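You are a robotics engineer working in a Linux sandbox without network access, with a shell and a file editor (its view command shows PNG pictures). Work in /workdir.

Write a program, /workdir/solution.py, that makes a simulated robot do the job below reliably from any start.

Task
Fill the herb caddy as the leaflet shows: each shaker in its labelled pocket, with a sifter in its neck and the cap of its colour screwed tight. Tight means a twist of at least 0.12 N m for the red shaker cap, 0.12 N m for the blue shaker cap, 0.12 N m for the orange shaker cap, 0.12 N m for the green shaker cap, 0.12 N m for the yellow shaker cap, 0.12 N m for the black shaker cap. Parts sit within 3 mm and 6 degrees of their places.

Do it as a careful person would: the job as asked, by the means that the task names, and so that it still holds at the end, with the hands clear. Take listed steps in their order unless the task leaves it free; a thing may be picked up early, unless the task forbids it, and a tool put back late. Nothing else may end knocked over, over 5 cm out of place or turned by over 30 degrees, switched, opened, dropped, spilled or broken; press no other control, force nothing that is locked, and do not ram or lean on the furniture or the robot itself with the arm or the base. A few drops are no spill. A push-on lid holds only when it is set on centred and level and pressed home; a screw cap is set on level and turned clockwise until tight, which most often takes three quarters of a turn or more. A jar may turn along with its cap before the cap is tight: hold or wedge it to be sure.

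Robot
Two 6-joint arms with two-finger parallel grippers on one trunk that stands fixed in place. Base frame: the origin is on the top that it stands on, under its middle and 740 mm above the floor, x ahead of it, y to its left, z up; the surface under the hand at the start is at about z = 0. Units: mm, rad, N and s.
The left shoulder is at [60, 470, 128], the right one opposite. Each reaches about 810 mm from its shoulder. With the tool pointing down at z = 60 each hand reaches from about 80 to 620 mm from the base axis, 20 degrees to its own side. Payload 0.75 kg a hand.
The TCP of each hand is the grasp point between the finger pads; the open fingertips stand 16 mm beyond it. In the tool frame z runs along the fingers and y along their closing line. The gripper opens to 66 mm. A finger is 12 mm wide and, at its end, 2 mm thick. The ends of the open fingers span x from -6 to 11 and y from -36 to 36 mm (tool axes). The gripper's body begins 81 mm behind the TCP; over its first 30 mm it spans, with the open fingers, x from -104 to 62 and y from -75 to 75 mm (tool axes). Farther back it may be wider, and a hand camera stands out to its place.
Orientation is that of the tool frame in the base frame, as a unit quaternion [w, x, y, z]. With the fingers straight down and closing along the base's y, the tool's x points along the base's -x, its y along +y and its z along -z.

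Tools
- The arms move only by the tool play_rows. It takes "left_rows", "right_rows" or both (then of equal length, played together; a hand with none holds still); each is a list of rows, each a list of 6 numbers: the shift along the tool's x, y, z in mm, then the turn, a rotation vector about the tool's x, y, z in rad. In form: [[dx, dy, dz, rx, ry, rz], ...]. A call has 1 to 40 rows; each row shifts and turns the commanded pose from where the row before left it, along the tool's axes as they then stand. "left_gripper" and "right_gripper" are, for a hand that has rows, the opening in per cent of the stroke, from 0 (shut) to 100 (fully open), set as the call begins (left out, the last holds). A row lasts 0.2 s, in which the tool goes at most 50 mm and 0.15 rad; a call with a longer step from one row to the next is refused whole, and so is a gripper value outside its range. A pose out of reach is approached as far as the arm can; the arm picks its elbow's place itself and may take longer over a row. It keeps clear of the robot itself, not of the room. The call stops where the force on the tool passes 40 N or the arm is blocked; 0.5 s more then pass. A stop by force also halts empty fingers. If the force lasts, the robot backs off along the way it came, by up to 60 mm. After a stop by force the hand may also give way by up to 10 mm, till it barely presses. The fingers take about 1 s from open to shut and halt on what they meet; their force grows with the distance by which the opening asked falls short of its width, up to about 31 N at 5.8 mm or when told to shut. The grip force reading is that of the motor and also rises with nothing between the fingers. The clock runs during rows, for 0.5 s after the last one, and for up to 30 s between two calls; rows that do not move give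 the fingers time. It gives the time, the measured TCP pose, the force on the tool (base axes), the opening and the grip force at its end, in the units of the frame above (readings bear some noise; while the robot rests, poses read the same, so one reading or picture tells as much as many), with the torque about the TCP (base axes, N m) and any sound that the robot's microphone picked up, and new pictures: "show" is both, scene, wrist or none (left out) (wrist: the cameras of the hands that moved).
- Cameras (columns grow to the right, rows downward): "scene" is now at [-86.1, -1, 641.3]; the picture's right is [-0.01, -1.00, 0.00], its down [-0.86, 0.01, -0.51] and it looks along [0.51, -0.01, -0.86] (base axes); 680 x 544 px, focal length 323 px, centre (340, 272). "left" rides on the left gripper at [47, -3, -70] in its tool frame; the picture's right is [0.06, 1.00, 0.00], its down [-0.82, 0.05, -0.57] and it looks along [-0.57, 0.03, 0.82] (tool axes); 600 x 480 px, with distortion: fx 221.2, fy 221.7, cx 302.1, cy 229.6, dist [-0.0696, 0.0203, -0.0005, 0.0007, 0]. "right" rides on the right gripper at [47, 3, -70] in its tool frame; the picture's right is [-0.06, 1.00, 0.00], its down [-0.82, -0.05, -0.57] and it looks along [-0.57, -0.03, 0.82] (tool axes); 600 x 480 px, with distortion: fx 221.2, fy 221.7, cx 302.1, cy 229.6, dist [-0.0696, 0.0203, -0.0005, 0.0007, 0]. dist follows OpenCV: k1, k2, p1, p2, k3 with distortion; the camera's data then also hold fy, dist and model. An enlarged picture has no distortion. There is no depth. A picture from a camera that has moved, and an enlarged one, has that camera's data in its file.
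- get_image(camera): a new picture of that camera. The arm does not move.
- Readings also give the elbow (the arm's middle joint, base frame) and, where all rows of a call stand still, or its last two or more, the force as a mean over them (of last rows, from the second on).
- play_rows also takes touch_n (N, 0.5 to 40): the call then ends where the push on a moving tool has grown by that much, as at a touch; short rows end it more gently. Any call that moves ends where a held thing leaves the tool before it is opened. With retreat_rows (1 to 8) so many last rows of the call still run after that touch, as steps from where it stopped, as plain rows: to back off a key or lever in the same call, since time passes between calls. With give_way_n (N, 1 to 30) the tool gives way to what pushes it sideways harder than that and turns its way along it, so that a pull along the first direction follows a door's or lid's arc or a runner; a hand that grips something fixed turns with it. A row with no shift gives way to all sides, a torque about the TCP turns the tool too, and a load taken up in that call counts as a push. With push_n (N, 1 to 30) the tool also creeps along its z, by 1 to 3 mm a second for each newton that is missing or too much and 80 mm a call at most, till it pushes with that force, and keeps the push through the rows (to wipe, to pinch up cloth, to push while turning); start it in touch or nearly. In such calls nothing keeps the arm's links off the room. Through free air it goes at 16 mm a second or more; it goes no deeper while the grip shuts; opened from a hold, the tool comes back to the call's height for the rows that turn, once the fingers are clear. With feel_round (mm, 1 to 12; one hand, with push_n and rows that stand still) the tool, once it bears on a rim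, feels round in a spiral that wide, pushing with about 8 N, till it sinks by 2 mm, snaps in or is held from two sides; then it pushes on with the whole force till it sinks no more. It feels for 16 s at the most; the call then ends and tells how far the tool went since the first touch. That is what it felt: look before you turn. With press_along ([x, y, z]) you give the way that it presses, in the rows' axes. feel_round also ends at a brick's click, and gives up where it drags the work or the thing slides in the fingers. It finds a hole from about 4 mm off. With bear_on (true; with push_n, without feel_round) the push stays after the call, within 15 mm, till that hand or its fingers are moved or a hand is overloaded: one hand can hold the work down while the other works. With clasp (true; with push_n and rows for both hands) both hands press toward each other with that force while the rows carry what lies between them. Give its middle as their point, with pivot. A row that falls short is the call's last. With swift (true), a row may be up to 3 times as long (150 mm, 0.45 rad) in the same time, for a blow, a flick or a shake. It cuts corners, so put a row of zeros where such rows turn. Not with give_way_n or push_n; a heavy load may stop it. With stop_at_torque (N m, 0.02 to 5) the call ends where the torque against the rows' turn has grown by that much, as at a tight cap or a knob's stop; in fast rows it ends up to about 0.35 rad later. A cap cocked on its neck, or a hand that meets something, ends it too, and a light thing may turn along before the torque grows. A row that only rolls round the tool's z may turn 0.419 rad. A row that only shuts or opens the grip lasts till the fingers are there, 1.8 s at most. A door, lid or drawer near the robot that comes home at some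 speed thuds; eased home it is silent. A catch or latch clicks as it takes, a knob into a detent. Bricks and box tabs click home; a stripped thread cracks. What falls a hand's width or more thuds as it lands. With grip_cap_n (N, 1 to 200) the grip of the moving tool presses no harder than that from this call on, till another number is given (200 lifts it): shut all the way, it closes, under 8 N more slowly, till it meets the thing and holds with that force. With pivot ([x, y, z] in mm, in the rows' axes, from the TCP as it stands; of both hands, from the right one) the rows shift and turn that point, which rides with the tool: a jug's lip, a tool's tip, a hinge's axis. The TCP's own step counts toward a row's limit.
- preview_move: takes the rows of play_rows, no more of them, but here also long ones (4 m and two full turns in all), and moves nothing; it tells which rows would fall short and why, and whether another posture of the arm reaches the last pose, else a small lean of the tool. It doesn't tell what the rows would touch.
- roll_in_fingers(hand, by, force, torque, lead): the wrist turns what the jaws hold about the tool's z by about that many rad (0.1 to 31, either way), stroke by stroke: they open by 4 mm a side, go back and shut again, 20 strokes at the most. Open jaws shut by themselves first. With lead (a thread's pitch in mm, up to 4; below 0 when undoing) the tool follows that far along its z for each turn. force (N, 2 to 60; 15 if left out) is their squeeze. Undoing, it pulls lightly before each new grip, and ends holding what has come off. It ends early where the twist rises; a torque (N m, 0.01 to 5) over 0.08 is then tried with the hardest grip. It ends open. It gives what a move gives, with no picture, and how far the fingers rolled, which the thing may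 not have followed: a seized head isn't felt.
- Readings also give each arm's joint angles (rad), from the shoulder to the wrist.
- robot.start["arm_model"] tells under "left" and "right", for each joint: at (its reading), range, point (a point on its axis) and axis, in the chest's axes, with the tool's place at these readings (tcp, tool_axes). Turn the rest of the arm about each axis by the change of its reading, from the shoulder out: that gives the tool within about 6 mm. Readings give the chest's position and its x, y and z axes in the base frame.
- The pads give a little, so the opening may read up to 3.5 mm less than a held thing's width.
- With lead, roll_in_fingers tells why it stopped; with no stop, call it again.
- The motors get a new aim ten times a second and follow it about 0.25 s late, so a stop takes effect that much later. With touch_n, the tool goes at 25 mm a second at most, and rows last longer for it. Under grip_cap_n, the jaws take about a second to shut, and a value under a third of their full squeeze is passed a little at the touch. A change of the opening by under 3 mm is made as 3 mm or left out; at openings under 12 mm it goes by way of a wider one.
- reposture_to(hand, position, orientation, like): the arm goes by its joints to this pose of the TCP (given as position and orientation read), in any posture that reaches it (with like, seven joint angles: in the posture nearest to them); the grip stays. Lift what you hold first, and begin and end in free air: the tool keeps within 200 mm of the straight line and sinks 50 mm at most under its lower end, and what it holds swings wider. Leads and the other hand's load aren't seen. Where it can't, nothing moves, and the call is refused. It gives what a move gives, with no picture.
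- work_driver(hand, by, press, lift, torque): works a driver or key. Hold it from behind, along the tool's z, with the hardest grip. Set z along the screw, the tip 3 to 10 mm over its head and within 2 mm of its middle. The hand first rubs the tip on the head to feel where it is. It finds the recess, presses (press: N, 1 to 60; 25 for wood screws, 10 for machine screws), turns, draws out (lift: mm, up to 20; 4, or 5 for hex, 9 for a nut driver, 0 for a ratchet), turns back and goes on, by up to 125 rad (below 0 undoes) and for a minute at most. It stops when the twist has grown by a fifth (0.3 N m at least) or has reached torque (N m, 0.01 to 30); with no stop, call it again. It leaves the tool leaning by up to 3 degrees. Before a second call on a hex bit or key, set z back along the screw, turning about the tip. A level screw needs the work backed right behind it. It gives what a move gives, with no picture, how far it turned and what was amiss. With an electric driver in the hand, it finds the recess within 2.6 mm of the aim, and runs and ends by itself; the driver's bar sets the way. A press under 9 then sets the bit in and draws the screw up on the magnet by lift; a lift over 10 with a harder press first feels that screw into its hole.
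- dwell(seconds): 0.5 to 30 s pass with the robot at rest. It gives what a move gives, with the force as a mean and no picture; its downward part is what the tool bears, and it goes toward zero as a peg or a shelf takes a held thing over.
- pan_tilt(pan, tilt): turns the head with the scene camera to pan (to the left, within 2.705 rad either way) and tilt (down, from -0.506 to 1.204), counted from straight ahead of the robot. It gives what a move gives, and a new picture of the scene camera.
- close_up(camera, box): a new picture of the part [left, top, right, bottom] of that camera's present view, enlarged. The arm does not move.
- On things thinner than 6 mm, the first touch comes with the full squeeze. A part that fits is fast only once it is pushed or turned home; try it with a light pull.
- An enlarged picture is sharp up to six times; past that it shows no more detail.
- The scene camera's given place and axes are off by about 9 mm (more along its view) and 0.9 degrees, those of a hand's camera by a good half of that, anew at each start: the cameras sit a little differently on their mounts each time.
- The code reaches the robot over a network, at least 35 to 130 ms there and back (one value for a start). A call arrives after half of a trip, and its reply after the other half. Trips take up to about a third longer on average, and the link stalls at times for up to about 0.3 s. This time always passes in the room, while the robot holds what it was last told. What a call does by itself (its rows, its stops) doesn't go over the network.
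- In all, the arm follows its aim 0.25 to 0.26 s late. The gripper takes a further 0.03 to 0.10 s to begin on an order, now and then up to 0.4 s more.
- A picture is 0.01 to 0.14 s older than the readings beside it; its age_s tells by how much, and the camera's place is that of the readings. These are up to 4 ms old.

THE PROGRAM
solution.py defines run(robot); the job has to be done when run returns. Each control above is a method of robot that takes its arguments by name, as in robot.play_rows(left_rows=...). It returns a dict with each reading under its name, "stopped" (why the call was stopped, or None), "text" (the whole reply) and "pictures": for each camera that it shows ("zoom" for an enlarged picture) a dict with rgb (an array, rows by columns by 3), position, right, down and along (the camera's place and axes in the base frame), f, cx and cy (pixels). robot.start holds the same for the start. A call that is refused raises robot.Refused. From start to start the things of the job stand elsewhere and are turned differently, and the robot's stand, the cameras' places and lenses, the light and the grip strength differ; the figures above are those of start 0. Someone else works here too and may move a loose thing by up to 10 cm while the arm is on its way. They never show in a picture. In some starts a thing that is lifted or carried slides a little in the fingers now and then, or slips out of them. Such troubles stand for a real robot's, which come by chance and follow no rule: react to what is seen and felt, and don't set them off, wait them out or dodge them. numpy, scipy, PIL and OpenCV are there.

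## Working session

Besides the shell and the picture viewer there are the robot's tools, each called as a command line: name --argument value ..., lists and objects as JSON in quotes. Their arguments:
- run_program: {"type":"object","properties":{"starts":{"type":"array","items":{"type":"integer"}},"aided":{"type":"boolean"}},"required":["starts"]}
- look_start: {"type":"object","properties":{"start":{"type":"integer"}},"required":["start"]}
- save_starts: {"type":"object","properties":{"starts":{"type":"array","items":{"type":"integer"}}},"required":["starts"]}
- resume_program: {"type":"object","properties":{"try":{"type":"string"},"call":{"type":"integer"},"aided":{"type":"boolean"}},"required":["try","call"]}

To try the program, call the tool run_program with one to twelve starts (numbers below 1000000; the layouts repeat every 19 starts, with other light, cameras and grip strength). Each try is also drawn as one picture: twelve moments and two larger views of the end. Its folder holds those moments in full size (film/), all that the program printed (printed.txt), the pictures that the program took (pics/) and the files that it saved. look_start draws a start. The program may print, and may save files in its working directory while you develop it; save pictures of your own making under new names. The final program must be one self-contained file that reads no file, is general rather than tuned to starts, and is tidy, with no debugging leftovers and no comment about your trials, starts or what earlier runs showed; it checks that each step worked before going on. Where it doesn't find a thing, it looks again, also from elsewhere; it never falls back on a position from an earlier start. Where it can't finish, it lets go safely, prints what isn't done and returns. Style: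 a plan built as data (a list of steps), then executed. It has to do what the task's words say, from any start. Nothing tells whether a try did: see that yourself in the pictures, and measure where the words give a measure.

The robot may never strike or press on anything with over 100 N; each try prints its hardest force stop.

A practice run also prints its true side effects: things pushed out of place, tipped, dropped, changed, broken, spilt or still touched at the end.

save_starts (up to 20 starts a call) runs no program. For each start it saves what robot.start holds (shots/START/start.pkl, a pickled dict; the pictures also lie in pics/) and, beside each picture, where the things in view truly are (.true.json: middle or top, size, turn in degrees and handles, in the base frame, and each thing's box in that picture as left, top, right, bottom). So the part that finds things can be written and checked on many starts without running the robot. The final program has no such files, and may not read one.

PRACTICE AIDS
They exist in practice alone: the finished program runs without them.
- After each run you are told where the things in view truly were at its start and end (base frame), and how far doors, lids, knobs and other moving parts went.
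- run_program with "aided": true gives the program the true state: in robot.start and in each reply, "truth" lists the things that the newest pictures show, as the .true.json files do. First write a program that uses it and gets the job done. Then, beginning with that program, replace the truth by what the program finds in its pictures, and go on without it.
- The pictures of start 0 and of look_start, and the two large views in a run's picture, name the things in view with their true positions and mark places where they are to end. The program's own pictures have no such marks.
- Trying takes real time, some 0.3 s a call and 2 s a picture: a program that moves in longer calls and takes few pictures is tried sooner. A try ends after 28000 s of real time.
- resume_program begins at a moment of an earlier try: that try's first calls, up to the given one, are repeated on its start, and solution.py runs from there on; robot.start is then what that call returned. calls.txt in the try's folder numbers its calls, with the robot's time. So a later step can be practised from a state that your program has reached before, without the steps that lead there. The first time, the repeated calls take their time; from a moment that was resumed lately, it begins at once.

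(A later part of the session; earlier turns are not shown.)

run_program --starts '[0,5,7]' --aided true

```text
start 0: the program ran to its end; ended at 509 s after 254 calls; force stops 1, the hardest at 46 N; side effects: none; picture: runs/033_start0/film.png
truly, at the start (base frame, mm): bamboo herb caddy middle [306.0, 25.0, 17.0], turned 19.0 degrees; garlic shaker middle [407.0, 371.0, 41.0], turned -95.0 degrees; white sifter middle [261.0, 371.0, 11.0], turned -90.0 degrees; oregano shaker middle [407.0, 299.0, 41.0], turned -86.0 degrees; white sifter middle [261.0, 299.0, 11.0], turned -90.0 degrees; salt shaker middle [407.0, 227.0, 41.0], turned -82.0 degrees; white sifter middle [261.0, 227.0, 11.0], turned -90.0 degrees; chilli shaker middle [394.0, -178.0, 41.0], turned -95.0 degrees; white sifter middle [248.0, -178.0, 11.0], turned -90.0 degrees; pepper shaker middle [394.0, -250.0, 41.0], turned -86.0 degrees; white sifter middle [172.0, -294.0, 7.0], turned 154.0 degrees; seasoning shaker middle [394.0, -322.0, 41.0], turned -82.0 degrees; white sifter middle [248.0, -322.0, 11.0], turned -90.0 degrees; red shaker cap middle [334.0, 371.0, 15.0], turned -90.0 degrees; blue shaker cap middle [334.0, 299.0, 15.0], turned -90.0 degrees; orange shaker cap middle [334.0, 227.0, 15.0], turned -90.0 degrees
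truly, at the end (base frame, mm): bamboo herb caddy middle [306.0, 25.0, 17.0], turned 19.0 degrees; garlic shaker middle [407.0, 371.0, 41.0], turned -95.0 degrees; white sifter middle [261.0, 371.0, 11.0], turned -90.0 degrees; oregano shaker middle [410.0, 298.0, 41.0], turned -86.0 degrees; white sifter middle [261.0, 299.0, 11.0], turned -90.0 degrees; salt shaker middle [414.0, 227.0, 41.0], turned -82.0 degrees; white sifter middle [261.0, 227.0, 11.0], turned -90.0 degrees; chilli shaker middle [115.0, -145.0, 37.0], turned 86.0 degrees; white sifter middle [246.0, -179.0, 11.0], turned -92.0 degrees; pepper shaker middle [402.0, -244.0, 41.0], turned -85.0 degrees; white sifter middle [75.0, -66.0, 7.0], turned 31.0 degrees; seasoning shaker middle [246.0, -273.0, 41.0], turned -106.0 degrees; white sifter middle [285.0, -174.0, 11.0], turned 44.0 degrees; red shaker cap middle [334.0, 371.0, 15.0], turned -90.0 degrees; blue shaker cap middle [332.0, 300.0, 15.0], turned -91.0 degrees; orange shaker cap middle [120.0, 234.0, 11.0], turned 141.0 degrees

start 5: the program ran to its end; ended at 492 s after 249 calls; force stops 1, the hardest at 40 N; side effects: none; picture: runs/033_start5/film.png
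truly, at the start (base frame, mm): bamboo herb caddy middle [301.0, 33.0, 17.0], turned -64.0 degrees; garlic shaker middle [394.0, 394.0, 41.0], turned -94.0 degrees; white sifter middle [248.0, 391.0, 11.0], turned -89.0 degrees; oregano shaker middle [396.0, 322.0, 41.0], turned -85.0 degrees; white sifter middle [250.0, 319.0, 11.0], turned -89.0 degrees; salt shaker middle [397.0, 250.0, 41.0], turned -81.0 degrees; white sifter middle [251.0, 247.0, 11.0], turned -89.0 degrees; chilli shaker middle [394.0, -178.0, 41.0], turned -95.0 degrees; white sifter middle [248.0, -178.0, 11.0], turned -90.0 degrees; pepper shaker middle [394.0, -250.0, 41.0], turned -86.0 degrees; white sifter middle [180.0, -339.0, 9.0], turned -90.0 degrees; seasoning shaker middle [394.0, -322.0, 41.0], turned -82.0 degrees; white sifter middle [254.0, -285.0, 11.0], turned 100.0 degrees; red shaker cap middle [321.0, 392.0, 15.0], turned -89.0 degrees; blue shaker cap middle [323.0, 320.0, 15.0], turned -89.0 degrees; orange shaker cap middle [324.0, 248.0, 15.0], turned -89.0 degrees
truly, at the end (base frame, mm): bamboo herb caddy middle [301.0, 33.0, 17.0], turned -64.0 degrees; garlic shaker middle [394.0, 394.0, 41.0], turned -94.0 degrees; white sifter middle [248.0, 391.0, 11.0], turned -89.0 degrees; oregano shaker middle [392.0, 111.0, 21.0], turned 8.0 degrees; white sifter middle [194.0, 182.0, 9.0], turned 96.0 degrees; salt shaker middle [412.0, 308.0, 41.0], turned -81.0 degrees; white sifter middle [251.0, 247.0, 11.0], turned -89.0 degrees; chilli shaker middle [125.0, -161.0, 21.0], turned 76.0 degrees; white sifter middle [186.0, -92.0, 7.0], turned 30.0 degrees; pepper shaker middle [383.0, -242.0, 41.0], turned -84.0 degrees; white sifter middle [172.0, -339.0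, 9.0], turned -89.0 degrees; seasoning shaker middle [386.0, -314.0, 41.0], turned -80.0 degrees; white sifter middle [244.0, -283.0, 11.0], turned 103.0 degrees; red shaker cap middle [321.0, 392.0, 15.0], turned -89.0 degrees; blue shaker cap middle [323.0, 320.0, 15.0], turned -89.0 degrees; orange shaker cap middle [49.0, 336.0, 22.0], turned -50.0 degrees

start 7: the program ran to its end; ended at 534 s after 265 calls; force stops 2, the hardest at 40 N; side effects: none; picture: runs/033_start7/film.png
truly, at the start (base frame, mm): bamboo herb caddy middle [303.0, 30.0, 17.0], turned 170.0 degrees; garlic shaker middle [387.0, 385.0, 41.0], turned -90.0 degrees; white sifter middle [242.0, 373.0, 11.0], turned -85.0 degrees; oregano shaker middle [393.0, 313.0, 41.0], turned -81.0 degrees; white sifter middle [248.0, 301.0, 11.0], turned -85.0 degrees; salt shaker middle [399.0, 241.0, 41.0], turned -77.0 degrees; white sifter middle [254.0, 229.0, 11.0], turned -85.0 degrees; chilli shaker middle [394.0, -178.0, 41.0], turned -95.0 degrees; white sifter middle [248.0, -178.0, 11.0], turned -90.0 degrees; pepper shaker middle [394.0, -250.0, 41.0], turned -86.0 degrees; white sifter middle [175.0, -257.0, 7.0], turned 8.0 degrees; seasoning shaker middle [394.0, -322.0, 41.0], turned -82.0 degrees; white sifter middle [221.0, -324.0, 11.0], turned -134.0 degrees; red shaker cap middle [314.0, 379.0, 15.0], turned -85.0 degrees; blue shaker cap middle [320.0, 307.0, 15.0], turned -85.0 degrees; orange shaker cap middle [326.0, 235.0, 15.0], turned -85.0 degrees
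truly, at the end (base frame, mm): bamboo herb caddy middle [303.0, 30.0, 17.0], turned 170.0 degrees; garlic shaker middle [387.0, 385.0, 41.0], turned -90.0 degrees; white sifter middle [398.0, 167.0, 7.0], turned -26.0 degrees; oregano shaker middle [393.0, 313.0, 41.0], turned -81.0 degrees; white sifter middle [248.0, 301.0, 11.0], turned -85.0 degrees; salt shaker middle [399.0, 241.0, 41.0], turned -77.0 degrees; white sifter middle [254.0, 229.0, 11.0], turned -85.0 degrees; chilli shaker middle [399.0, -172.0, 41.0], turned -94.0 degrees; white sifter middle [248.0, -178.0, 11.0], turned -90.0 degrees; pepper shaker middle [30.0, -200.0, 37.0], turned 170.0 degrees; white sifter middle [135.0, -257.0, 7.0], turned 35.0 degrees; seasoning shaker middle [190.0, -105.0, 41.0], turned -83.0 degrees; white sifter middle [114.0, -196.0, 7.0], turned 66.0 degrees; red shaker cap middle [314.0, 379.0, 15.0], turned -85.0 degrees; blue shaker cap middle [320.0, 307.0, 15.0], turned -85.0 degrees; orange shaker cap middle [412.0, 122.0, 22.0], turned -74.0 degrees
```

```bash
cd /workdir && for s in 0 5 7; do echo == $s; sed -n '/^dropped/,$p' runs/033_start$s/out.txt | grep -v "^      see\|^dropped\| pick " | awk '/survey/{f=1} f' | cut -c1-330; done
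```

```text
== 0
    survey ([], [('shaker', 'red', '[403.  -84.9  21.9]', 90), ('sifter', None, '[ 91.  -70.   12.8]', 179)]) #119-124
TRUTH [('chilli shaker', [384.0, -86.0, 21.0], 90), ('white sifter', [73.0, -71.0, 7.0], 180), ('orange shaker cap', [369.0, 269.0, 15.0], 180)]
    search [] #127-127
CALL 127
RIGHT cap green [ 373.5 -158.2   13.2] 0.05
    examine ('[ 369.4 -158.7   17.7]', 'slant 177') #128-129
    examine ('[ 369.7 -158.8   17.9]', 'slant 179') #130-131
    turning_place (array([  75., -210.,    0.]), -0.057267057236188856) #136-136
    check_held [ 2.6  0.4 -4.7] y36.0 t1.7 p180 #137-138
    touch_down ('[  75.4 -210.1   11.8]', 'slant 178', 'pitch 180', '[ 0.4 -0.1 -0.6  0.1  0.1  0.3]') #139-141
    check_held [-6.2 -0.1  0.4] y29.3 t50.5 p129 #147-148
    touch_down ('[  75.7 -209.3   21.9]', 'slant 90', 'pitch 129', '[ 0.7  0.7 -0.3  0.1  0.2 -0.4]') #149-151
    check_held [-5.2 -1.7 18. ] y-33.0 t35.7 p35 #157-158
    touch_down ('[  74.9 -210.3   13.8]', 'slant 7', 'pitch 35', '[-0.1 -0.3 -2.9 -0.2  0.   0.3]') #159-161
    set_down [  74.8 -211.7    0. ] y38.3 t0.0 #136-164
RIGHT cap red [353.2 373.5  13.5] 0.38
    examine ('[351.  372.3  14.1]', 'slant 4') #166-167
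RIGHT cap orange [389.7 271.7  12.7] 0.33
    examine ('[386.9 270.3  15.8]', 'slant 176') #168-169
    examine ('[387.8 270.5  17.4]', 'slant 174') #170-171
    turning_place (array([135., 240.,   0.]), -2.8268989606162753) #176-176
    check_held [ 3.6 -0.1 -5.6] y-169.8 t2.0 p178 #177-178
    touch_down ('[134.5 238.5  11.6]', 'slant 179', 'pitch 178', '[-0.5 -1.5 -0.6 -0.   0.1  0. ]') #179-181
TROUBLE the cap is not seen in the fingers
RIGHT cap yellow [ 343.  -250.    12.9] 0.24
    examine ('[ 338.4 -249.7   14.9]', 'slant 2') #198-199
RIGHT cap black [ 343.2 -322.1   13.7] 0.58
    examine ('[ 338.9 -321.8   14.6]', 'slant 2') #200-201
RIGHT cap blue [352.1 302.7  12.9] 0.35
    examine ('[349.1 301.7  15.5]', 'slant 2') #203-204
RIGHT shaker red [403.  -84.9  21.9] 89.59
    examine ('[403.5 -85.9  20.9]', 'slant 90') #206-207
    turning_place (array([ 165., -120.,    0.]), 2.8503194078945095) #213-213
    check_held [48.4  0.3  8.9] y0.7 t86.9 p-87 #214-215
    touch_down ('[ 164.5 -120.7   21.3]', 'slant 90', 'pitch -87', '[-0.5 -0.7 -0.1  0.2 -0.1  0.1]') #216-218
    check_held [39.6  1.6 40.5] y0.6 t50.1 p-50 #232-233
    touch_down ('[ 147.3 -130.7   40.6]', 'slant 9', 'pitch -50', '[-15.5  -9.4   2.   -2.9   6.5   3.2]') #234-236
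    set_down [ 142.9 -134.     0. ] y168.4 t0.0 #213-239
RIGHT sifter None [ 91.  -70.   12.8] 178.83
    examine ('[ 91.2 -69.4   9.9]', 'slant 179') #240-241
TROUBLE something is in the way to the sifter
TRUTH [('white sifter', [75.0, -66.0, 7.0], 180), ('orange shaker cap', [120.0, 234.0, 11.0], 180)]
== 5
    survey ([], [('shaker', 'green', '[393.  114.2  25.4]', 89), ('shaker', 'red', '[ 234.9 -196.    21.5]', 89), ('cap', 'orange', '[ 53.8 339.   24.8]', 90), ('sifter', None, '[ 287.6 -135.8    8.1]', 19)]) #123-128
TRUTH [('oregano shaker', [392.0, 111.0, 21.0], 90), ('white sifter', [194.0, 182.0, 9.0], 10), ('chilli shaker', [228.0, -199.0, 25.0], 90), ('white sifter', [279.0, -139.0, 15.0], 19), ('white sifter', [172.0, -339.0, 9.0], 10), ('orange shaker cap', [49.0, 336.0, 22.0], 90)]
    search [] #131-131
CALL 131
RIGHT cap green [ 313.1 -169.1   13.6] 0.38
    examine ('[ 310.5 -168.7   18.7]', 'slant 8') #132-133
RIGHT cap red [327.8 398.6  12.4] 0.35
    examine ('[326.6 397.2  16.9]', 'slant 2') #135-136
RIGHT cap yellow [ 316.4 -241.5   12.6] 0.37
    examine ('[ 313.2 -239.9   17.4]', 'slant 2') #138-139
RIGHT cap black [ 367.7 -162.1   13.2] 0.34
    examine ('[ 364.3 -162.1   16.2]', 'slant 178') #140-141
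    examine ('[ 365.2 -161.9   17.1]', 'slant 178') #142-143
    turning_place (array([  90., -135.,    0.]), 3.052278660596571) #148-148
    check_held [ 4.4 -0.8 -1.3] y121.2 t10.6 p-169 #149-150
    touch_down ('[  92.5 -133.2   11.8]', 'slant 178', 'pitch -169', '[ 2.5  1.7  0.3  0.2 -0.1  0.2]') #151-153
    check_held [-5.7 -1.2  0.6] y129.8 t51.0 p129 #159-160
    touch_down ('[  89.8 -134.8   21.9]', 'slant 90', 'pitch 129', '[-0.2  0.2  0.9  0.1 -0.1  0. ]') #161-163
    check_held [-7.  -2.5 17.2] y-123.3 t38.4 p38 #169-170
    touch_down ('[  89.7 -135.    12.5]', 'slant 4', 'pitch 38', '[-0.3  0.1 -0.6 -0.  -0.2 -0.1]') #171-173
    set_down [  89.8 -134.3    0. ] y-67.3 t0.0 #148-176
RIGHT cap blue [329.2 326.2  12.7] 0.25
    examine ('[328.2 324.5  16.1]', 'slant 5') #178-179
RIGHT shaker green [393.  114.2  25.4] 88.51
    examine ('[396.7 115.9  21.4]', 'slant 91') #180-181
TROUBLE something is in the way to the shaker
RIGHT shaker red [ 234.9 -196.    21.5] 89.27
    examine ('[ 232.  -193.    26.3]', 'slant 90') #192-193
    turning_place (array([ 135., -150.,    0.]), 2.9113730663129496) #199-199
    check_held [50.9 -0.8  9.8] y0.7 t87.9 p-88 #200-201
    !! 204 stopped in row 9 (right hand): the force on the tool passed its limit at 40 N (the readings are from after the stop); the commanded pose is now the measured one []
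    touch_down ('[ 138.5 -146.3   21.5]', 'slant 90', 'pitch -88', '[ 3.4  3.6 11.5  1.7 -0.5 -0.6]') #202-204
TROUBLE the shaker is not seen in the fingers
RIGHT cap orange [ 53.8 339.   24.8] 89.56
    examine ('[ 54.6 339.1  20.8]', 'slant 90') #220-221
TROUBLE the left arm was stopped: None
RIGHT sifter None [ 287.6 -135.8    8.1] 18.87
    examine ('[ 283.1 -133.9   17.3]', 'slant 20') #232-233
    check_held [ 4.7 -1.2 23.3] y44.8 t0.8 p-0 #239-240
    touch_down ('[190.6 -84.2   7.1]', 'slant 0', 'pitch -0', '[ 0.6  0.8  1.6  0.3 -0.1 -0.3]') #240-242
    set_down [190.6 -84.1   0. ] y29.9 t0.0 #238-245
TRUTH [('oregano shaker', [392.0, 111.0, 21.0], 90), ('white sifter', [194.0, 182.0, 9.0], 10), ('chilli shaker', [125.0, -161.0, 21.0], 90), ('white sifter', [172.0, -339.0, 9.0], 10), ('orange shaker cap', [49.0, 336.0, 22.0], 90)]
== 7
    survey ([], [('shaker', 'orange', '[ 229.4 -240.    41.3]', 13), ('shaker', 'black', '[ 413.6 -229.3   21.8]', 91), ('cap', 'orange', '[407.9 135.   24. ]', 93), ('cap', 'yellow', '[286.1 -66.6  24.8]', 90), ('sifter', None, '[386.3 -84.6  10.3]', 178)]) #120-125
TRUTH [('pepper shaker', [406.0, -240.0, 25.0], 90), ('seasoning shaker', [224.0, -249.0, 45.0], 12), ('white sifter', [387.0, -98.0, 7.0], 180), ('orange shaker cap', [412.0, 122.0, 22.0], 90)]
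    search [] #128-128
CALL 128
RIGHT cap green [ 326.4 -167.1   12.9] 0.07
    examine ('[ 327.2 -165.8   15.9]', 'slant 3') #129-130
RIGHT cap red [309.9 391.8  12.8] 0.09
    examine ('[309.5 389.3  19.8]', 'slant 2') #132-133
RIGHT cap black [ 328.9 -312.    12.9] 0.19
    examine ('[ 330.7 -310.2   16.3]', 'slant 1') #135-136
RIGHT cap blue [317.1 319.7  12.9] 0.16
    examine ('[316.4 317.7  17.5]', 'slant 1') #138-139
RIGHT shaker orange [ 229.4 -240.    41.3] 13.19
    examine ('[ 231.3 -240.1   44. ]', 'slant 13') #141-142
    check_held [ 0.8  0.7 58.8] y0.3 t2.4 p2 #149-150
    touch_down ('[179.1 -96.6  37.8]', 'slant 2', 'pitch 2', '[-1.1  7.7  5.   1.9 -0.4  0.6]') #150-152
    set_down [179.4 -95.4   0. ] y90.6 t0.0 #148-155
RIGHT shaker black [ 413.6 -229.3   21.8] 90.79
    examine ('[ 413.3 -226.2   27. ]', 'slant 86') #156-157
    turning_place (array([  75., -210.,    0.]), -0.057267057236188856) #163-163
    check_held [49.2  0.3  7.9] y0.4 t86.6 p-87 #165-166
    touch_down ('[  74.9 -209.4   21.4]', 'slant 90', 'pitch -87', '[-0.1  0.6 -0.7  0.   0.1  0.2]') #167-169
    check_held [40.   2.1 36.8] y0.0 t51.1 p-51 #175-176
    touch_down ('[  75.6 -210.4   37.7]', 'slant 2', 'pitch -51', '[ 0.6 -0.2 -1.5 -0.4 -0.1 -0.2]') #177-179
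    set_down [  75.8 -209.1    0. ] y-0.7 t0.0 #163-182
RIGHT cap orange [407.9 135.   24. ] 93.05
    examine ('[408.4 134.   30.4]', 'slant 93') #184-185
TROUBLE something is in the way to the cap
RIGHT cap yellow [286.1 -66.6  24.8] 89.56
    examine ('[288.6 -67.7  24.1]', 'slant 90') #196-197
    turning_place (array([ 105., -105.,    0.]), -0.12243198487304507) #210-210
    check_held [14.4 -0.1 12.4] y0.7 t89.8 p-90 #211-212
    touch_down ('[ 105.5 -104.5   21.9]', 'slant 90', 'pitch -90', '[ 0.5  0.5 -1.6  0.1 -0.2 -0.8]') #213-215
    check_held [11.  -0.3 19.8] y-12.4 t53.4 p-53 #227-228
    touch_down ('[ 109.  -106.1   11.5]', 'slant 1', 'pitch -53', '[ 3.9 -1.  -3.1  0.3 -0.8 -1. ]') #229-231
    set_down [ 109.2 -106.2    0. ] y11.6 t0.0 #210-234
RIGHT sifter None [386.3 -84.6  10.3] 177.66
    examine ('[390.9 -83.2   9.2]', 'slant 179') #235-236
    turning_place (array([ 120., -195.,    0.]), -0.21454390662427403) #245-245
    check_held [2.4 0.1 6.6] y-137.8 t0.7 p179 #246-247
    touch_down ('[ 120.9 -192.4    7.1]', 'slant 180', 'pitch 179', '[ 0.9  2.6 -1.2  0.1 -0.  -0.2]') #248-250
    !! 253 stopped in row 14 (right hand): the force on the tool passed its limit at 40 N (the readings are from after the stop); the commanded pose is now the measured one []
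    !! 255 stopped in row 4 (right hand): the force on the tool passed its limit at 40 N (the readings are from after the stop); the commanded pose is now the measured one []
TROUBLE the right arm was stopped: stopped in row 4 (right hand): the force on the tool passed its limit at 40 N (the readings are from after the stop); the commanded pose is now the measured one
TRUTH [('seasoning shaker', [190.0, -105.0, 41.0], 19), ('white sifter', [114.0, -196.0, 7.0], 180), ('orange shaker cap', [412.0, 122.0, 22.0], 90)]
```

```bash
cd /workdir && sed -n '/^\(14[89]\|15[0-3]\|18[6-9]\|19[01]\|25[0-6]\) /p' runs/033_start7/moves.txt | cut -c1-200; echo; sed -n '/^\(18[2-7]\|20[1-5]\|22[2-4]\) /p' runs/033_start5/moves.txt | cut -c1-200; echo;  sed -n '/^\(18[0-9]\|21[89]\|22[0-9]\|23[0-7]\|24[2-5]\) /p' runs/033_start0/moves.txt | cut -c1-160; ls runs/033_start7/pics | grep png | tail -42 | tr '\n' ' '
```

```text
148 329.1 play right 3 {} [233.8, -247.5, 82.3] q7 0.216 F [0.3, 0.3, -5.1] Mz -0.03 op 41.5 21.3  
149 333.0 play right 16 {} [177.6, -115.0, 78.3] q7 -0.281 F [0.1, 1.3, 1.4] Mz -0.06 op 41.5 21.6  
151 334.9 play right 4 {} [177.5, -114.3, 68.6] q7 -0.255 F [-1.1, 0.4, 11.0] Mz 0.01 op 41.5 20.5  
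152 336.9 play right 7 {} [176.0, -109.1, 64.1] q7 -0.255 F [-1.2, 5.0, 15.5] Mz 0.05 op 41.6 20.6  
153 338.0 play right 2 {} [175.8, -109.0, 64.0] q7 -0.257 F [-0.1, -1.7, -1.0] Mz -0.02 op 41.5 20.9  
186 410.5 play left 3 {'left_gripper': 84.84848484848484} [411.2, 118.2, 78.2] q7 1.073 F [1.6, -1.0, 2.5] Mz 0.0 op 56.0 0.1  
188 412.6 play left 6 {} [412.0, 116.1, 48.9] q7 1.056 F [-1.6, 1.3, 20.5] Mz -0.18 op 54.2 0.1  
189 413.6 play right 2 {} [282.4, -409.5, 224.0] q7 0.009 F [4.3, 1.3, 3.3] Mz 0.04 op 54.5 0.0  
190 414.6 play right 1 {'right_gripper': 100.0} [282.0, -409.6, 223.9] q7 0.009 F [2.2, 1.5, 1.1] Mz -0.02 op 66.0 0.0  
191 415.7 play right 2 {} [281.6, -409.7, 224.5] q7 0.009 F [4.3, 2.2, 0.5] Mz -0.03 op 66.0 0.0  
250 511.4 play right 4 {} [118.5, -205.3, 20.8] q7 1.627 F [0.9, -2.7, 18.2] Mz 0.04 op 34.0 21.4  
251 512.5 play right 2 {} [118.0, -205.2, 20.8] q7 1.637 F [0.2, -5.5, 1.0] Mz 0.0 op 33.9 21.8  
252 513.8 play right 1 {'right_gripper': 61.96969696969697} [117.4, -204.9, 21.0] q7 1.63 F [-1.0, -2.4, 0.7] Mz 0.02 op 41.0 0.3  
253 517.4 play right 14 {} [126.5, -206.6, 34.2] q7 2.506 F [-0.5, 0.2, 5.3] Mz 0.03 op 41.0 0.2 stopped in row 14 (right hand): the force on the tool passed its limit at 40 N (the readings are from a
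254 518.4 repo right 0 {} [126.4, -206.4, 34.2] q7 2.505 F [0.0, -0.7, -1.3] Mz 0.07 op 41.0 0.5  
255 519.9 play right 4 {} [126.6, -205.7, 34.4] q7 2.508 F [-0.5, 0.8, 1.3] Mz 0.05 op 41.0 0.2 stopped in row 4 (right hand): the force on the tool passed its limit at 40 N (the readings are from aft
256 521.0 play right 1 {'right_gripper': 81.81818181818181} [126.6, -205.7, 34.3] q7 2.508 F [0.0, -0.5, -0.1] Mz 0.09 op 54.0 0.0  

182 373.2 play left 3 {'left_gripper': 90.9090909090909} [391.5, 89.7, 69.5] q7 -0.578 F [0.9, -1.7, 3.2] Mz -0.01 op 60.0 0.1  
184 375.1 play left 6 {} [392.9, 87.1, 49.8] q7 -0.607 F [-6.1, 7.4, 29.8] Mz -0.25 op 61.0 3.0  
185 376.1 play right 2 {} [294.7, -408.1, 220.2] q7 -0.086 F [0.9, -0.6, 0.4] Mz 0.02 op 55.7 0.1  
186 377.0 play right 1 {'right_gripper': 100.0} [294.6, -407.6, 220.3] q7 -0.082 F [0.0, -0.7, -0.2] Mz 0.02 op 65.8 0.0  
187 378.3 play right 2 {} [294.6, -407.6, 220.3] q7 -0.082 F [4.0, 1.2, 1.0] Mz 0.0 op 65.8 0.0  
202 408.7 play right 6 {} [123.6, -159.8, 46.1] q7 -1.548 F [0.5, -4.0, 14.3] Mz -0.02 op 41.3 27.6  
203 410.1 play right 4 {} [124.7, -158.4, 42.2] q7 -1.545 F [1.2, -7.5, 34.4] Mz 0.0 op 41.3 28.3  
204 412.3 play right 9 {} [124.7, -157.8, 40.2] q7 -1.536 F [-0.9, 1.6, 0.9] Mz 0.01 op 41.3 27.8 stopped in row 9 (right hand): the force on the tool passed its limit at 40 N (the readings are from a
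205 413.1 repo right 0 {} [124.7, -157.8, 40.2] q7 -1.538 F [-0.1, 1.3, 4.5] Mz -0.03 op 41.3 27.5  
222 444.5 play left 3 {'left_gripper': 84.84848484848484} [43.5, 321.4, 94.6] q7 -0.719 F [-1.5, -1.7, 10.3] Mz 0.09 op 55.7 0.1  
224 446.0 play left 8 {} [43.7, 321.4, 94.1] q7 -0.728 F [-0.9, -1.0, 10.6] Mz 0.06 op 55.7 0.1  

180 366.3 play left 3 {} [111.9, 241.7, 23.2] q7 -1.492 F [0.0, -0.9, 2.9] Mz -0.05 op 42.8 30.4  
181 368.1 play left 5 {} [112.2, 240.4, 18.4] q7 -1.491 F [-1.6, 3.4, 21.6] Mz 0.04 op 42.8 31.4  
182 369.1 play left 2 {} [112.1, 240.3, 18.5] q7 -1.492 F [-0.1, 2.3, 1.2] Mz -0.06 op 42.8 30.7  
183 370.1 play left 1 {'left_gripper': 75.45454545454545} [111.2, 240.1, 18.6] q7 -1.497 F [-1.6, 1.6, 0.7] Mz -0.11 op 50.0 0.0  
184 373.4 play left 14 {} [125.3, 235.7, 26.2] q7 -2.599 F [-4.0, 3.7, 1.4] Mz 0.02 op 50.0 0.1  
185 374.4 play left 2 {} [125.3, 236.6, 22.4] q7 -2.597 F [-2.0, 2.1, 2.1] Mz 0.1 op 50.0 0.0  
186 375.4 play left 2 {} [125.6, 236.0, 25.4] q7 -2.599 F [0.3, -2.0, -5.3] Mz 0.06 op 50.0 0.1  
187 376.3 play left 2 {} [125.1, 236.3, 25.3] q7 -2.587 F [0.1, -0.6, -0.2] Mz 0.06 op 50.0 0.0  
188 377.8 play left 1 {'left_gripper': 0.0} [124.5, 236.2, 25.2] q7 -2.585 F [2.0, -1.2, 0.1] Mz 0.0 op 42.8 30.7  
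189 379.0 play left 3 {} [125.7, 236.3, 40.0] q7 -2.552 F [-1.4, 1.4, -4.7] Mz 0.1 op 42.8 31.1  
218 455.7 play right 4 {} [135.7, -120.9, 30.0] q7 -1.395 F [-1.4, -2.9, 15.7] Mz 0.11 op 41.4 30.4  
219 456.7 play right 2 {} [136.2, -120.4, 30.0] q7 -1.395 F [1.2, 4.3, -0.7] Mz -0.02 op 41.4 31.0  
220 457.6 play right 1 {'right_gripper': 73.33333333333333} [136.0, -120.5, 30.0] q7 -1.396 F [-0.5, 1.5, -1.8] Mz 0.01 op 48.3 0.0  
221 460.2 play right 10 {} [131.9, -119.7, 28.1] q7 -0.787 F [1.1, -3.5, 1.5] Mz 0.05 op 48.3 0.0  
222 461.2 play right 2 {} [131.9, -119.7, 28.1] q7 -0.787 F [0.9, -3.6, 0.8] Mz 0.04 op 48.3 0.1  
223 462.1 play right 2 {} [132.4, -119.2, 28.2] q7 -0.784 F [0.5, 0.5, 3.1] Mz -0.11 op 48.3 0.1  
224 463.1 play right 2 {} [132.5, -119.2, 27.7] q7 -0.784 F [0.7, -0.4, 1.1] Mz 0.01 op 48.3 0.0  
225 464.1 play right 2 {} [132.3, -119.4, 27.5] q7 -0.784 F [0.7, 0.0, 1.9] Mz -0.01 op 48.3 0.2  
226 465.0 play right 2 {} [132.3, -119.5, 27.4] q7 -0.784 F [0.7, -1.1, 2.3] Mz 0.04 op 48.3 0.0  
227 466.0 play right 2 {} [132.3, -119.6, 27.3] q7 -0.784 F [0.1, -0.5, 1.4] Mz 0.01 op 48.3 0.0  
228 467.0 play right 2 {} [132.3, -119.8, 27.2] q7 -0.784 F [0.7, -0.8, 3.0] Mz 0.02 op 48.3 0.0  
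229 467.9 play right 2 {} [130.9, -118.8, 27.9] q7 -0.773 F [0.0, 2.0, 2.0] Mz 0.01 op 48.3 0.2  
230 468.9 play right 2 {} [131.4, -119.7, 27.5] q7 -0.771 F [-0.9, 2.2, 2.0] Mz 0.04 op 48.3 0.1  
231 470.4 play right 1 {'right_gripper': 0.0} [131.6, -121.6, 27.1] q7 -0.77 F [-1.3, 1.2, 3.4] Mz -0.06 op 41.4 31.5  
232 471.5 play right 3 {} [131.4, -121.2, 40.6] q7 -0.81 F [0.5, 1.0, -6.4] Mz 0.18 op 41.4 31.0  
234 475.8 play right 18 {} [146.5, -132.4, 66.4] q7 -2.29 F [-3.8, -5.9, -0.9] Mz -0.04 op 41.4 30.2  
235 477.2 play right 4 {} [144.6, -131.5, 64.0] q7 -2.3 F [2.9, 1.0, 4.2] Mz 0.18 op 41.4 30.2  
236 479.4 play right 8 {} [139.6, -131.2, 63.9] q7 -2.314 F [1.6, -1.1, 11.7] Mz 0.17 op 41.4 30.3  
237 480.4 play right 2 {} [132.6, -140.5, 64.7] q7 -2.337 F [-1.7, -2.7, 6.5] Mz -0.09 op 41.4 31.0  
242 493.2 play right 4 {'right_gripper': 71.21212121212122} [74.2, -83.4, 43.8] q7 1.831 F [1.1, 0.2, 3.1] Mz -0.02 op 47.2 0.0  
244 494.6 play right 4 {} [75.9, -73.5, 30.4] q7 1.836 F [1.3, 2.6, 11.9] Mz 0.01 op 48.3 3.7  
245 495.6 play right 2 {} [75.6, -75.3, 31.9] q7 1.805 F [1.8, 7.2, 1.5] Mz -0.03 op 47.7 1.2  
055_zoom.png 058_zoom.png 071_zoom.png 073_zoom.png 085_zoom.png 088_zoom.png 101_zoom.png 104_zoom.png 118_zoom.png 120_zoom.png 134_zoom.png 136_zoom.png 148_scene.png 149_zoom.png 150_zoom.png 151_zoom.png 152_zoom.png 154_zoom.png 155_zoom.png 157_zoom.png 160_zoom.png 164_zoom.png 167_zoom.png 171_zoom.png 173_zoom.png 179_zoom.png 187_zoom.png 189_zoom.png 197_zoom.png 208_zoom.png 218_zoom.png 220_zoom.png 231_zoom.png 233_zoom.png 247_zoom.png 263_zoom.png 272_zoom.png 274_zoom.png 284_zoom.png 301_zoom.png 302_zoom.png 303_zoom.png 
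```

View /workdir/runs/033_start7/film.png

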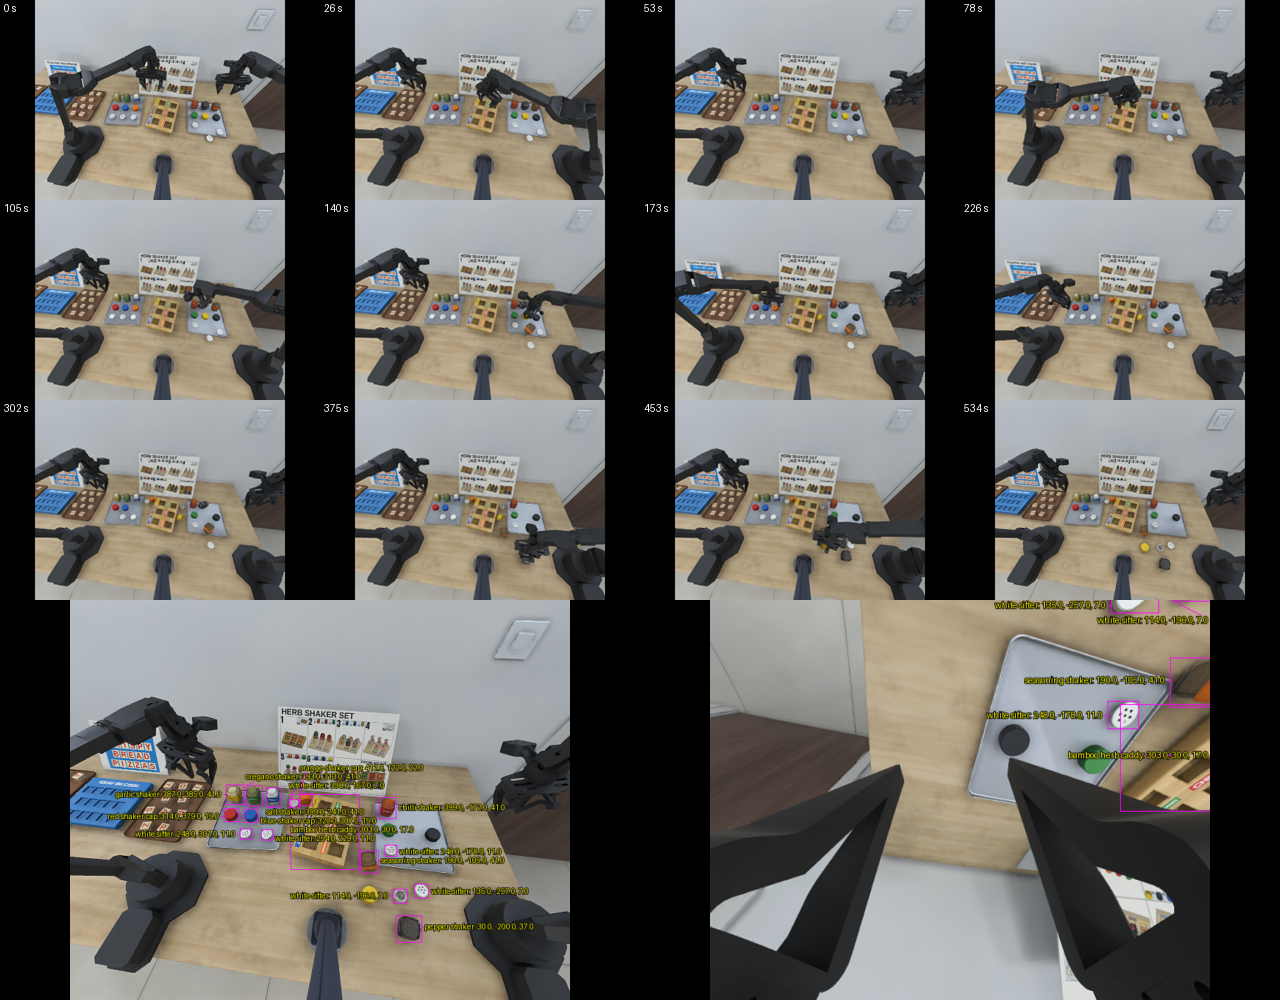

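```bash
cd /workdir && wc -l src/*.py && cat src/p1_geometry.py
```

```text
  147 src/p1_geometry.py
  545 src/p2_vision.py
  336 src/p3_arm.py
  292 src/p4_bench.py
  243 src/p5_work.py
  308 src/p6_job.py
 1871 total
"""Fills the herb caddy as its leaflet shows: shakers, then sifters, then caps.

Lengths are in mm and angles in rad.  A pose is a 4 x 4 matrix.  The world frame is the
base frame as the scene camera sees it; both arms are calibrated to it on the caddy's labels.
"""
import copy
from collections import namedtuple

import cv2
import numpy as np
from scipy.optimize import least_squares
from scipy.spatial.transform import Rotation

# ------------------------------------------------------------------ the things

# The leaflet's view from above: each pocket's middle in the caddy's frame.
POCKETS = {"green": (-76, 48), "red": (0, 48), "orange": (76, 48),
           "yellow": (-76, -34), "black": (0, -34), "blue": (76, -34)}
CADDY_HALF, CADDY_TOP, POCKET_FLOOR = np.array([120.0, 85.0]), 34.0, 12.0
LABEL_HALF, LABEL_SHIFT = np.array([28.0, 8.0]), np.array([0.0, -38.0])
SHAKER_HALF, SHAKER_TOP, SHAKER_CORNER, BAND = 21.15, 74.0, 7.2, (26.4, 52.4)
HERB_HALF, HERB_CORNER, HERB_FOOT, HERB_TOP = 18.6, 7.5, 4.5, 55.4
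SIFTER_RADIUS, SIFTER_TOP, SIFTER_BEVEL = 17.8, 14.0, 1.1
HOLE_RADIUS, HOLE_RING, PLATE, PLUG_RADIUS, PLUG_BORE, PLUG_TOP = 2.0, 8.43, 2.0, 14.0, 12.4, 6.0
CAP_RADIUS, CAP_BORE, CAP_TOP, CAP_BEVEL, THREAD_PITCH = 21.9, 19.5, 22.4, 1.5, 4.0
# How high a sifter's foot stands in its shaker; a cap meets the thread at the same height.
NECK = 68.0


class Trouble(Exception):
    """A step cannot be finished."""


# ------------------------------------------------------------------ geometry

UP = np.array([0.0, 0.0, 1.0])
DOWN = np.diag([-1.0, 1.0, -1.0])


def turn(vector):
    return Rotation.from_rotvec(vector).as_matrix()


def turn_of(rotation):
    return Rotation.from_matrix(rotation).as_rotvec()


def pose(rotation=None, place=(0, 0, 0)):
    T = np.eye(4)
    if rotation is not None:
        T[:3, :3] = rotation
    T[:3, 3] = place
    return T


def inverse(T):
    return pose(T[:3, :3].T, -T[:3, :3].T @ T[:3, 3])


def carried(T, points):
    return np.asarray(points, float) @ T[:3, :3].T + T[:3, 3]


def nudge(step):
    """The pose given by a shift and a rotation vector."""
    return pose(turn(step[3:]), step[:3])


def nudge_of(T):
    return np.r_[T[:3, 3], turn_of(T[:3, :3])]


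def shifted(T, by):
    return pose(None, by) @ T


def raised(T, z):
    """The same pose, at this height at least."""
    return shifted(T, max(z - T[2, 3], 0) * UP)


def way_between(T, target):
    """The shift and the turn, in world axes, that lead from one pose to another."""
    return np.r_[target[:3, 3] - T[:3, 3], turn_of(target[:3, :3] @ T[:3, :3].T)]


def standing(place, yaw=0.0):
    """The pose of an upright thing whose foot is at this place."""
    return pose(turn(yaw * UP), place)


def pointing_down(place, yaw):
    """A vertical tool pose; its camera looks along the heading yaw."""
    return pose(turn(yaw * UP) @ DOWN, place)


def yaw_of(T):
    """The heading of a thing, or of a tool that points down."""
    return float(np.arctan2(-T[0, 1], T[1, 1]))


def tilt_of(T):
    return float(np.arccos(np.clip(abs(T[2, 2]), 0, 1)))


def slant_of(T):
    """How far a thing is from upright; pi when it is upside down."""
    return float(np.arccos(np.clip(T[2, 2], -1, 1)))


def about(point, rotation):
    """The motion that turns things round a point."""
    return pose(rotation, point - rotation @ point)


def wrapped(angle, period=2 * np.pi):
    return (angle + period / 2) % period - period / 2


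def heading(angle):
    """Level unit vectors for one angle or for many."""
    angle = np.asarray(angle, float)
    return np.stack([np.cos(angle), np.sin(angle), 0 * angle], -1)


def bearing(vector):
    return float(np.arctan2(vector[1], vector[0]))


def apart(a, b):
    """The level distance between places."""
    return np.linalg.norm(np.asarray(a)[..., :2] - np.asarray(b)[..., :2], axis=-1)


def at_height(flat, z):
    flat = np.asarray(flat, float)[..., :2]
    return np.concatenate([flat, np.full(flat.shape[:-1] + (1,), z)], -1)


def grid(xs, ys):
    return np.stack(np.meshgrid(xs, ys, indexing="ij"), -1).astype(float)


def ramp(value, low, high):
    return np.clip((value - low) / (high - low), 0, 1)
```

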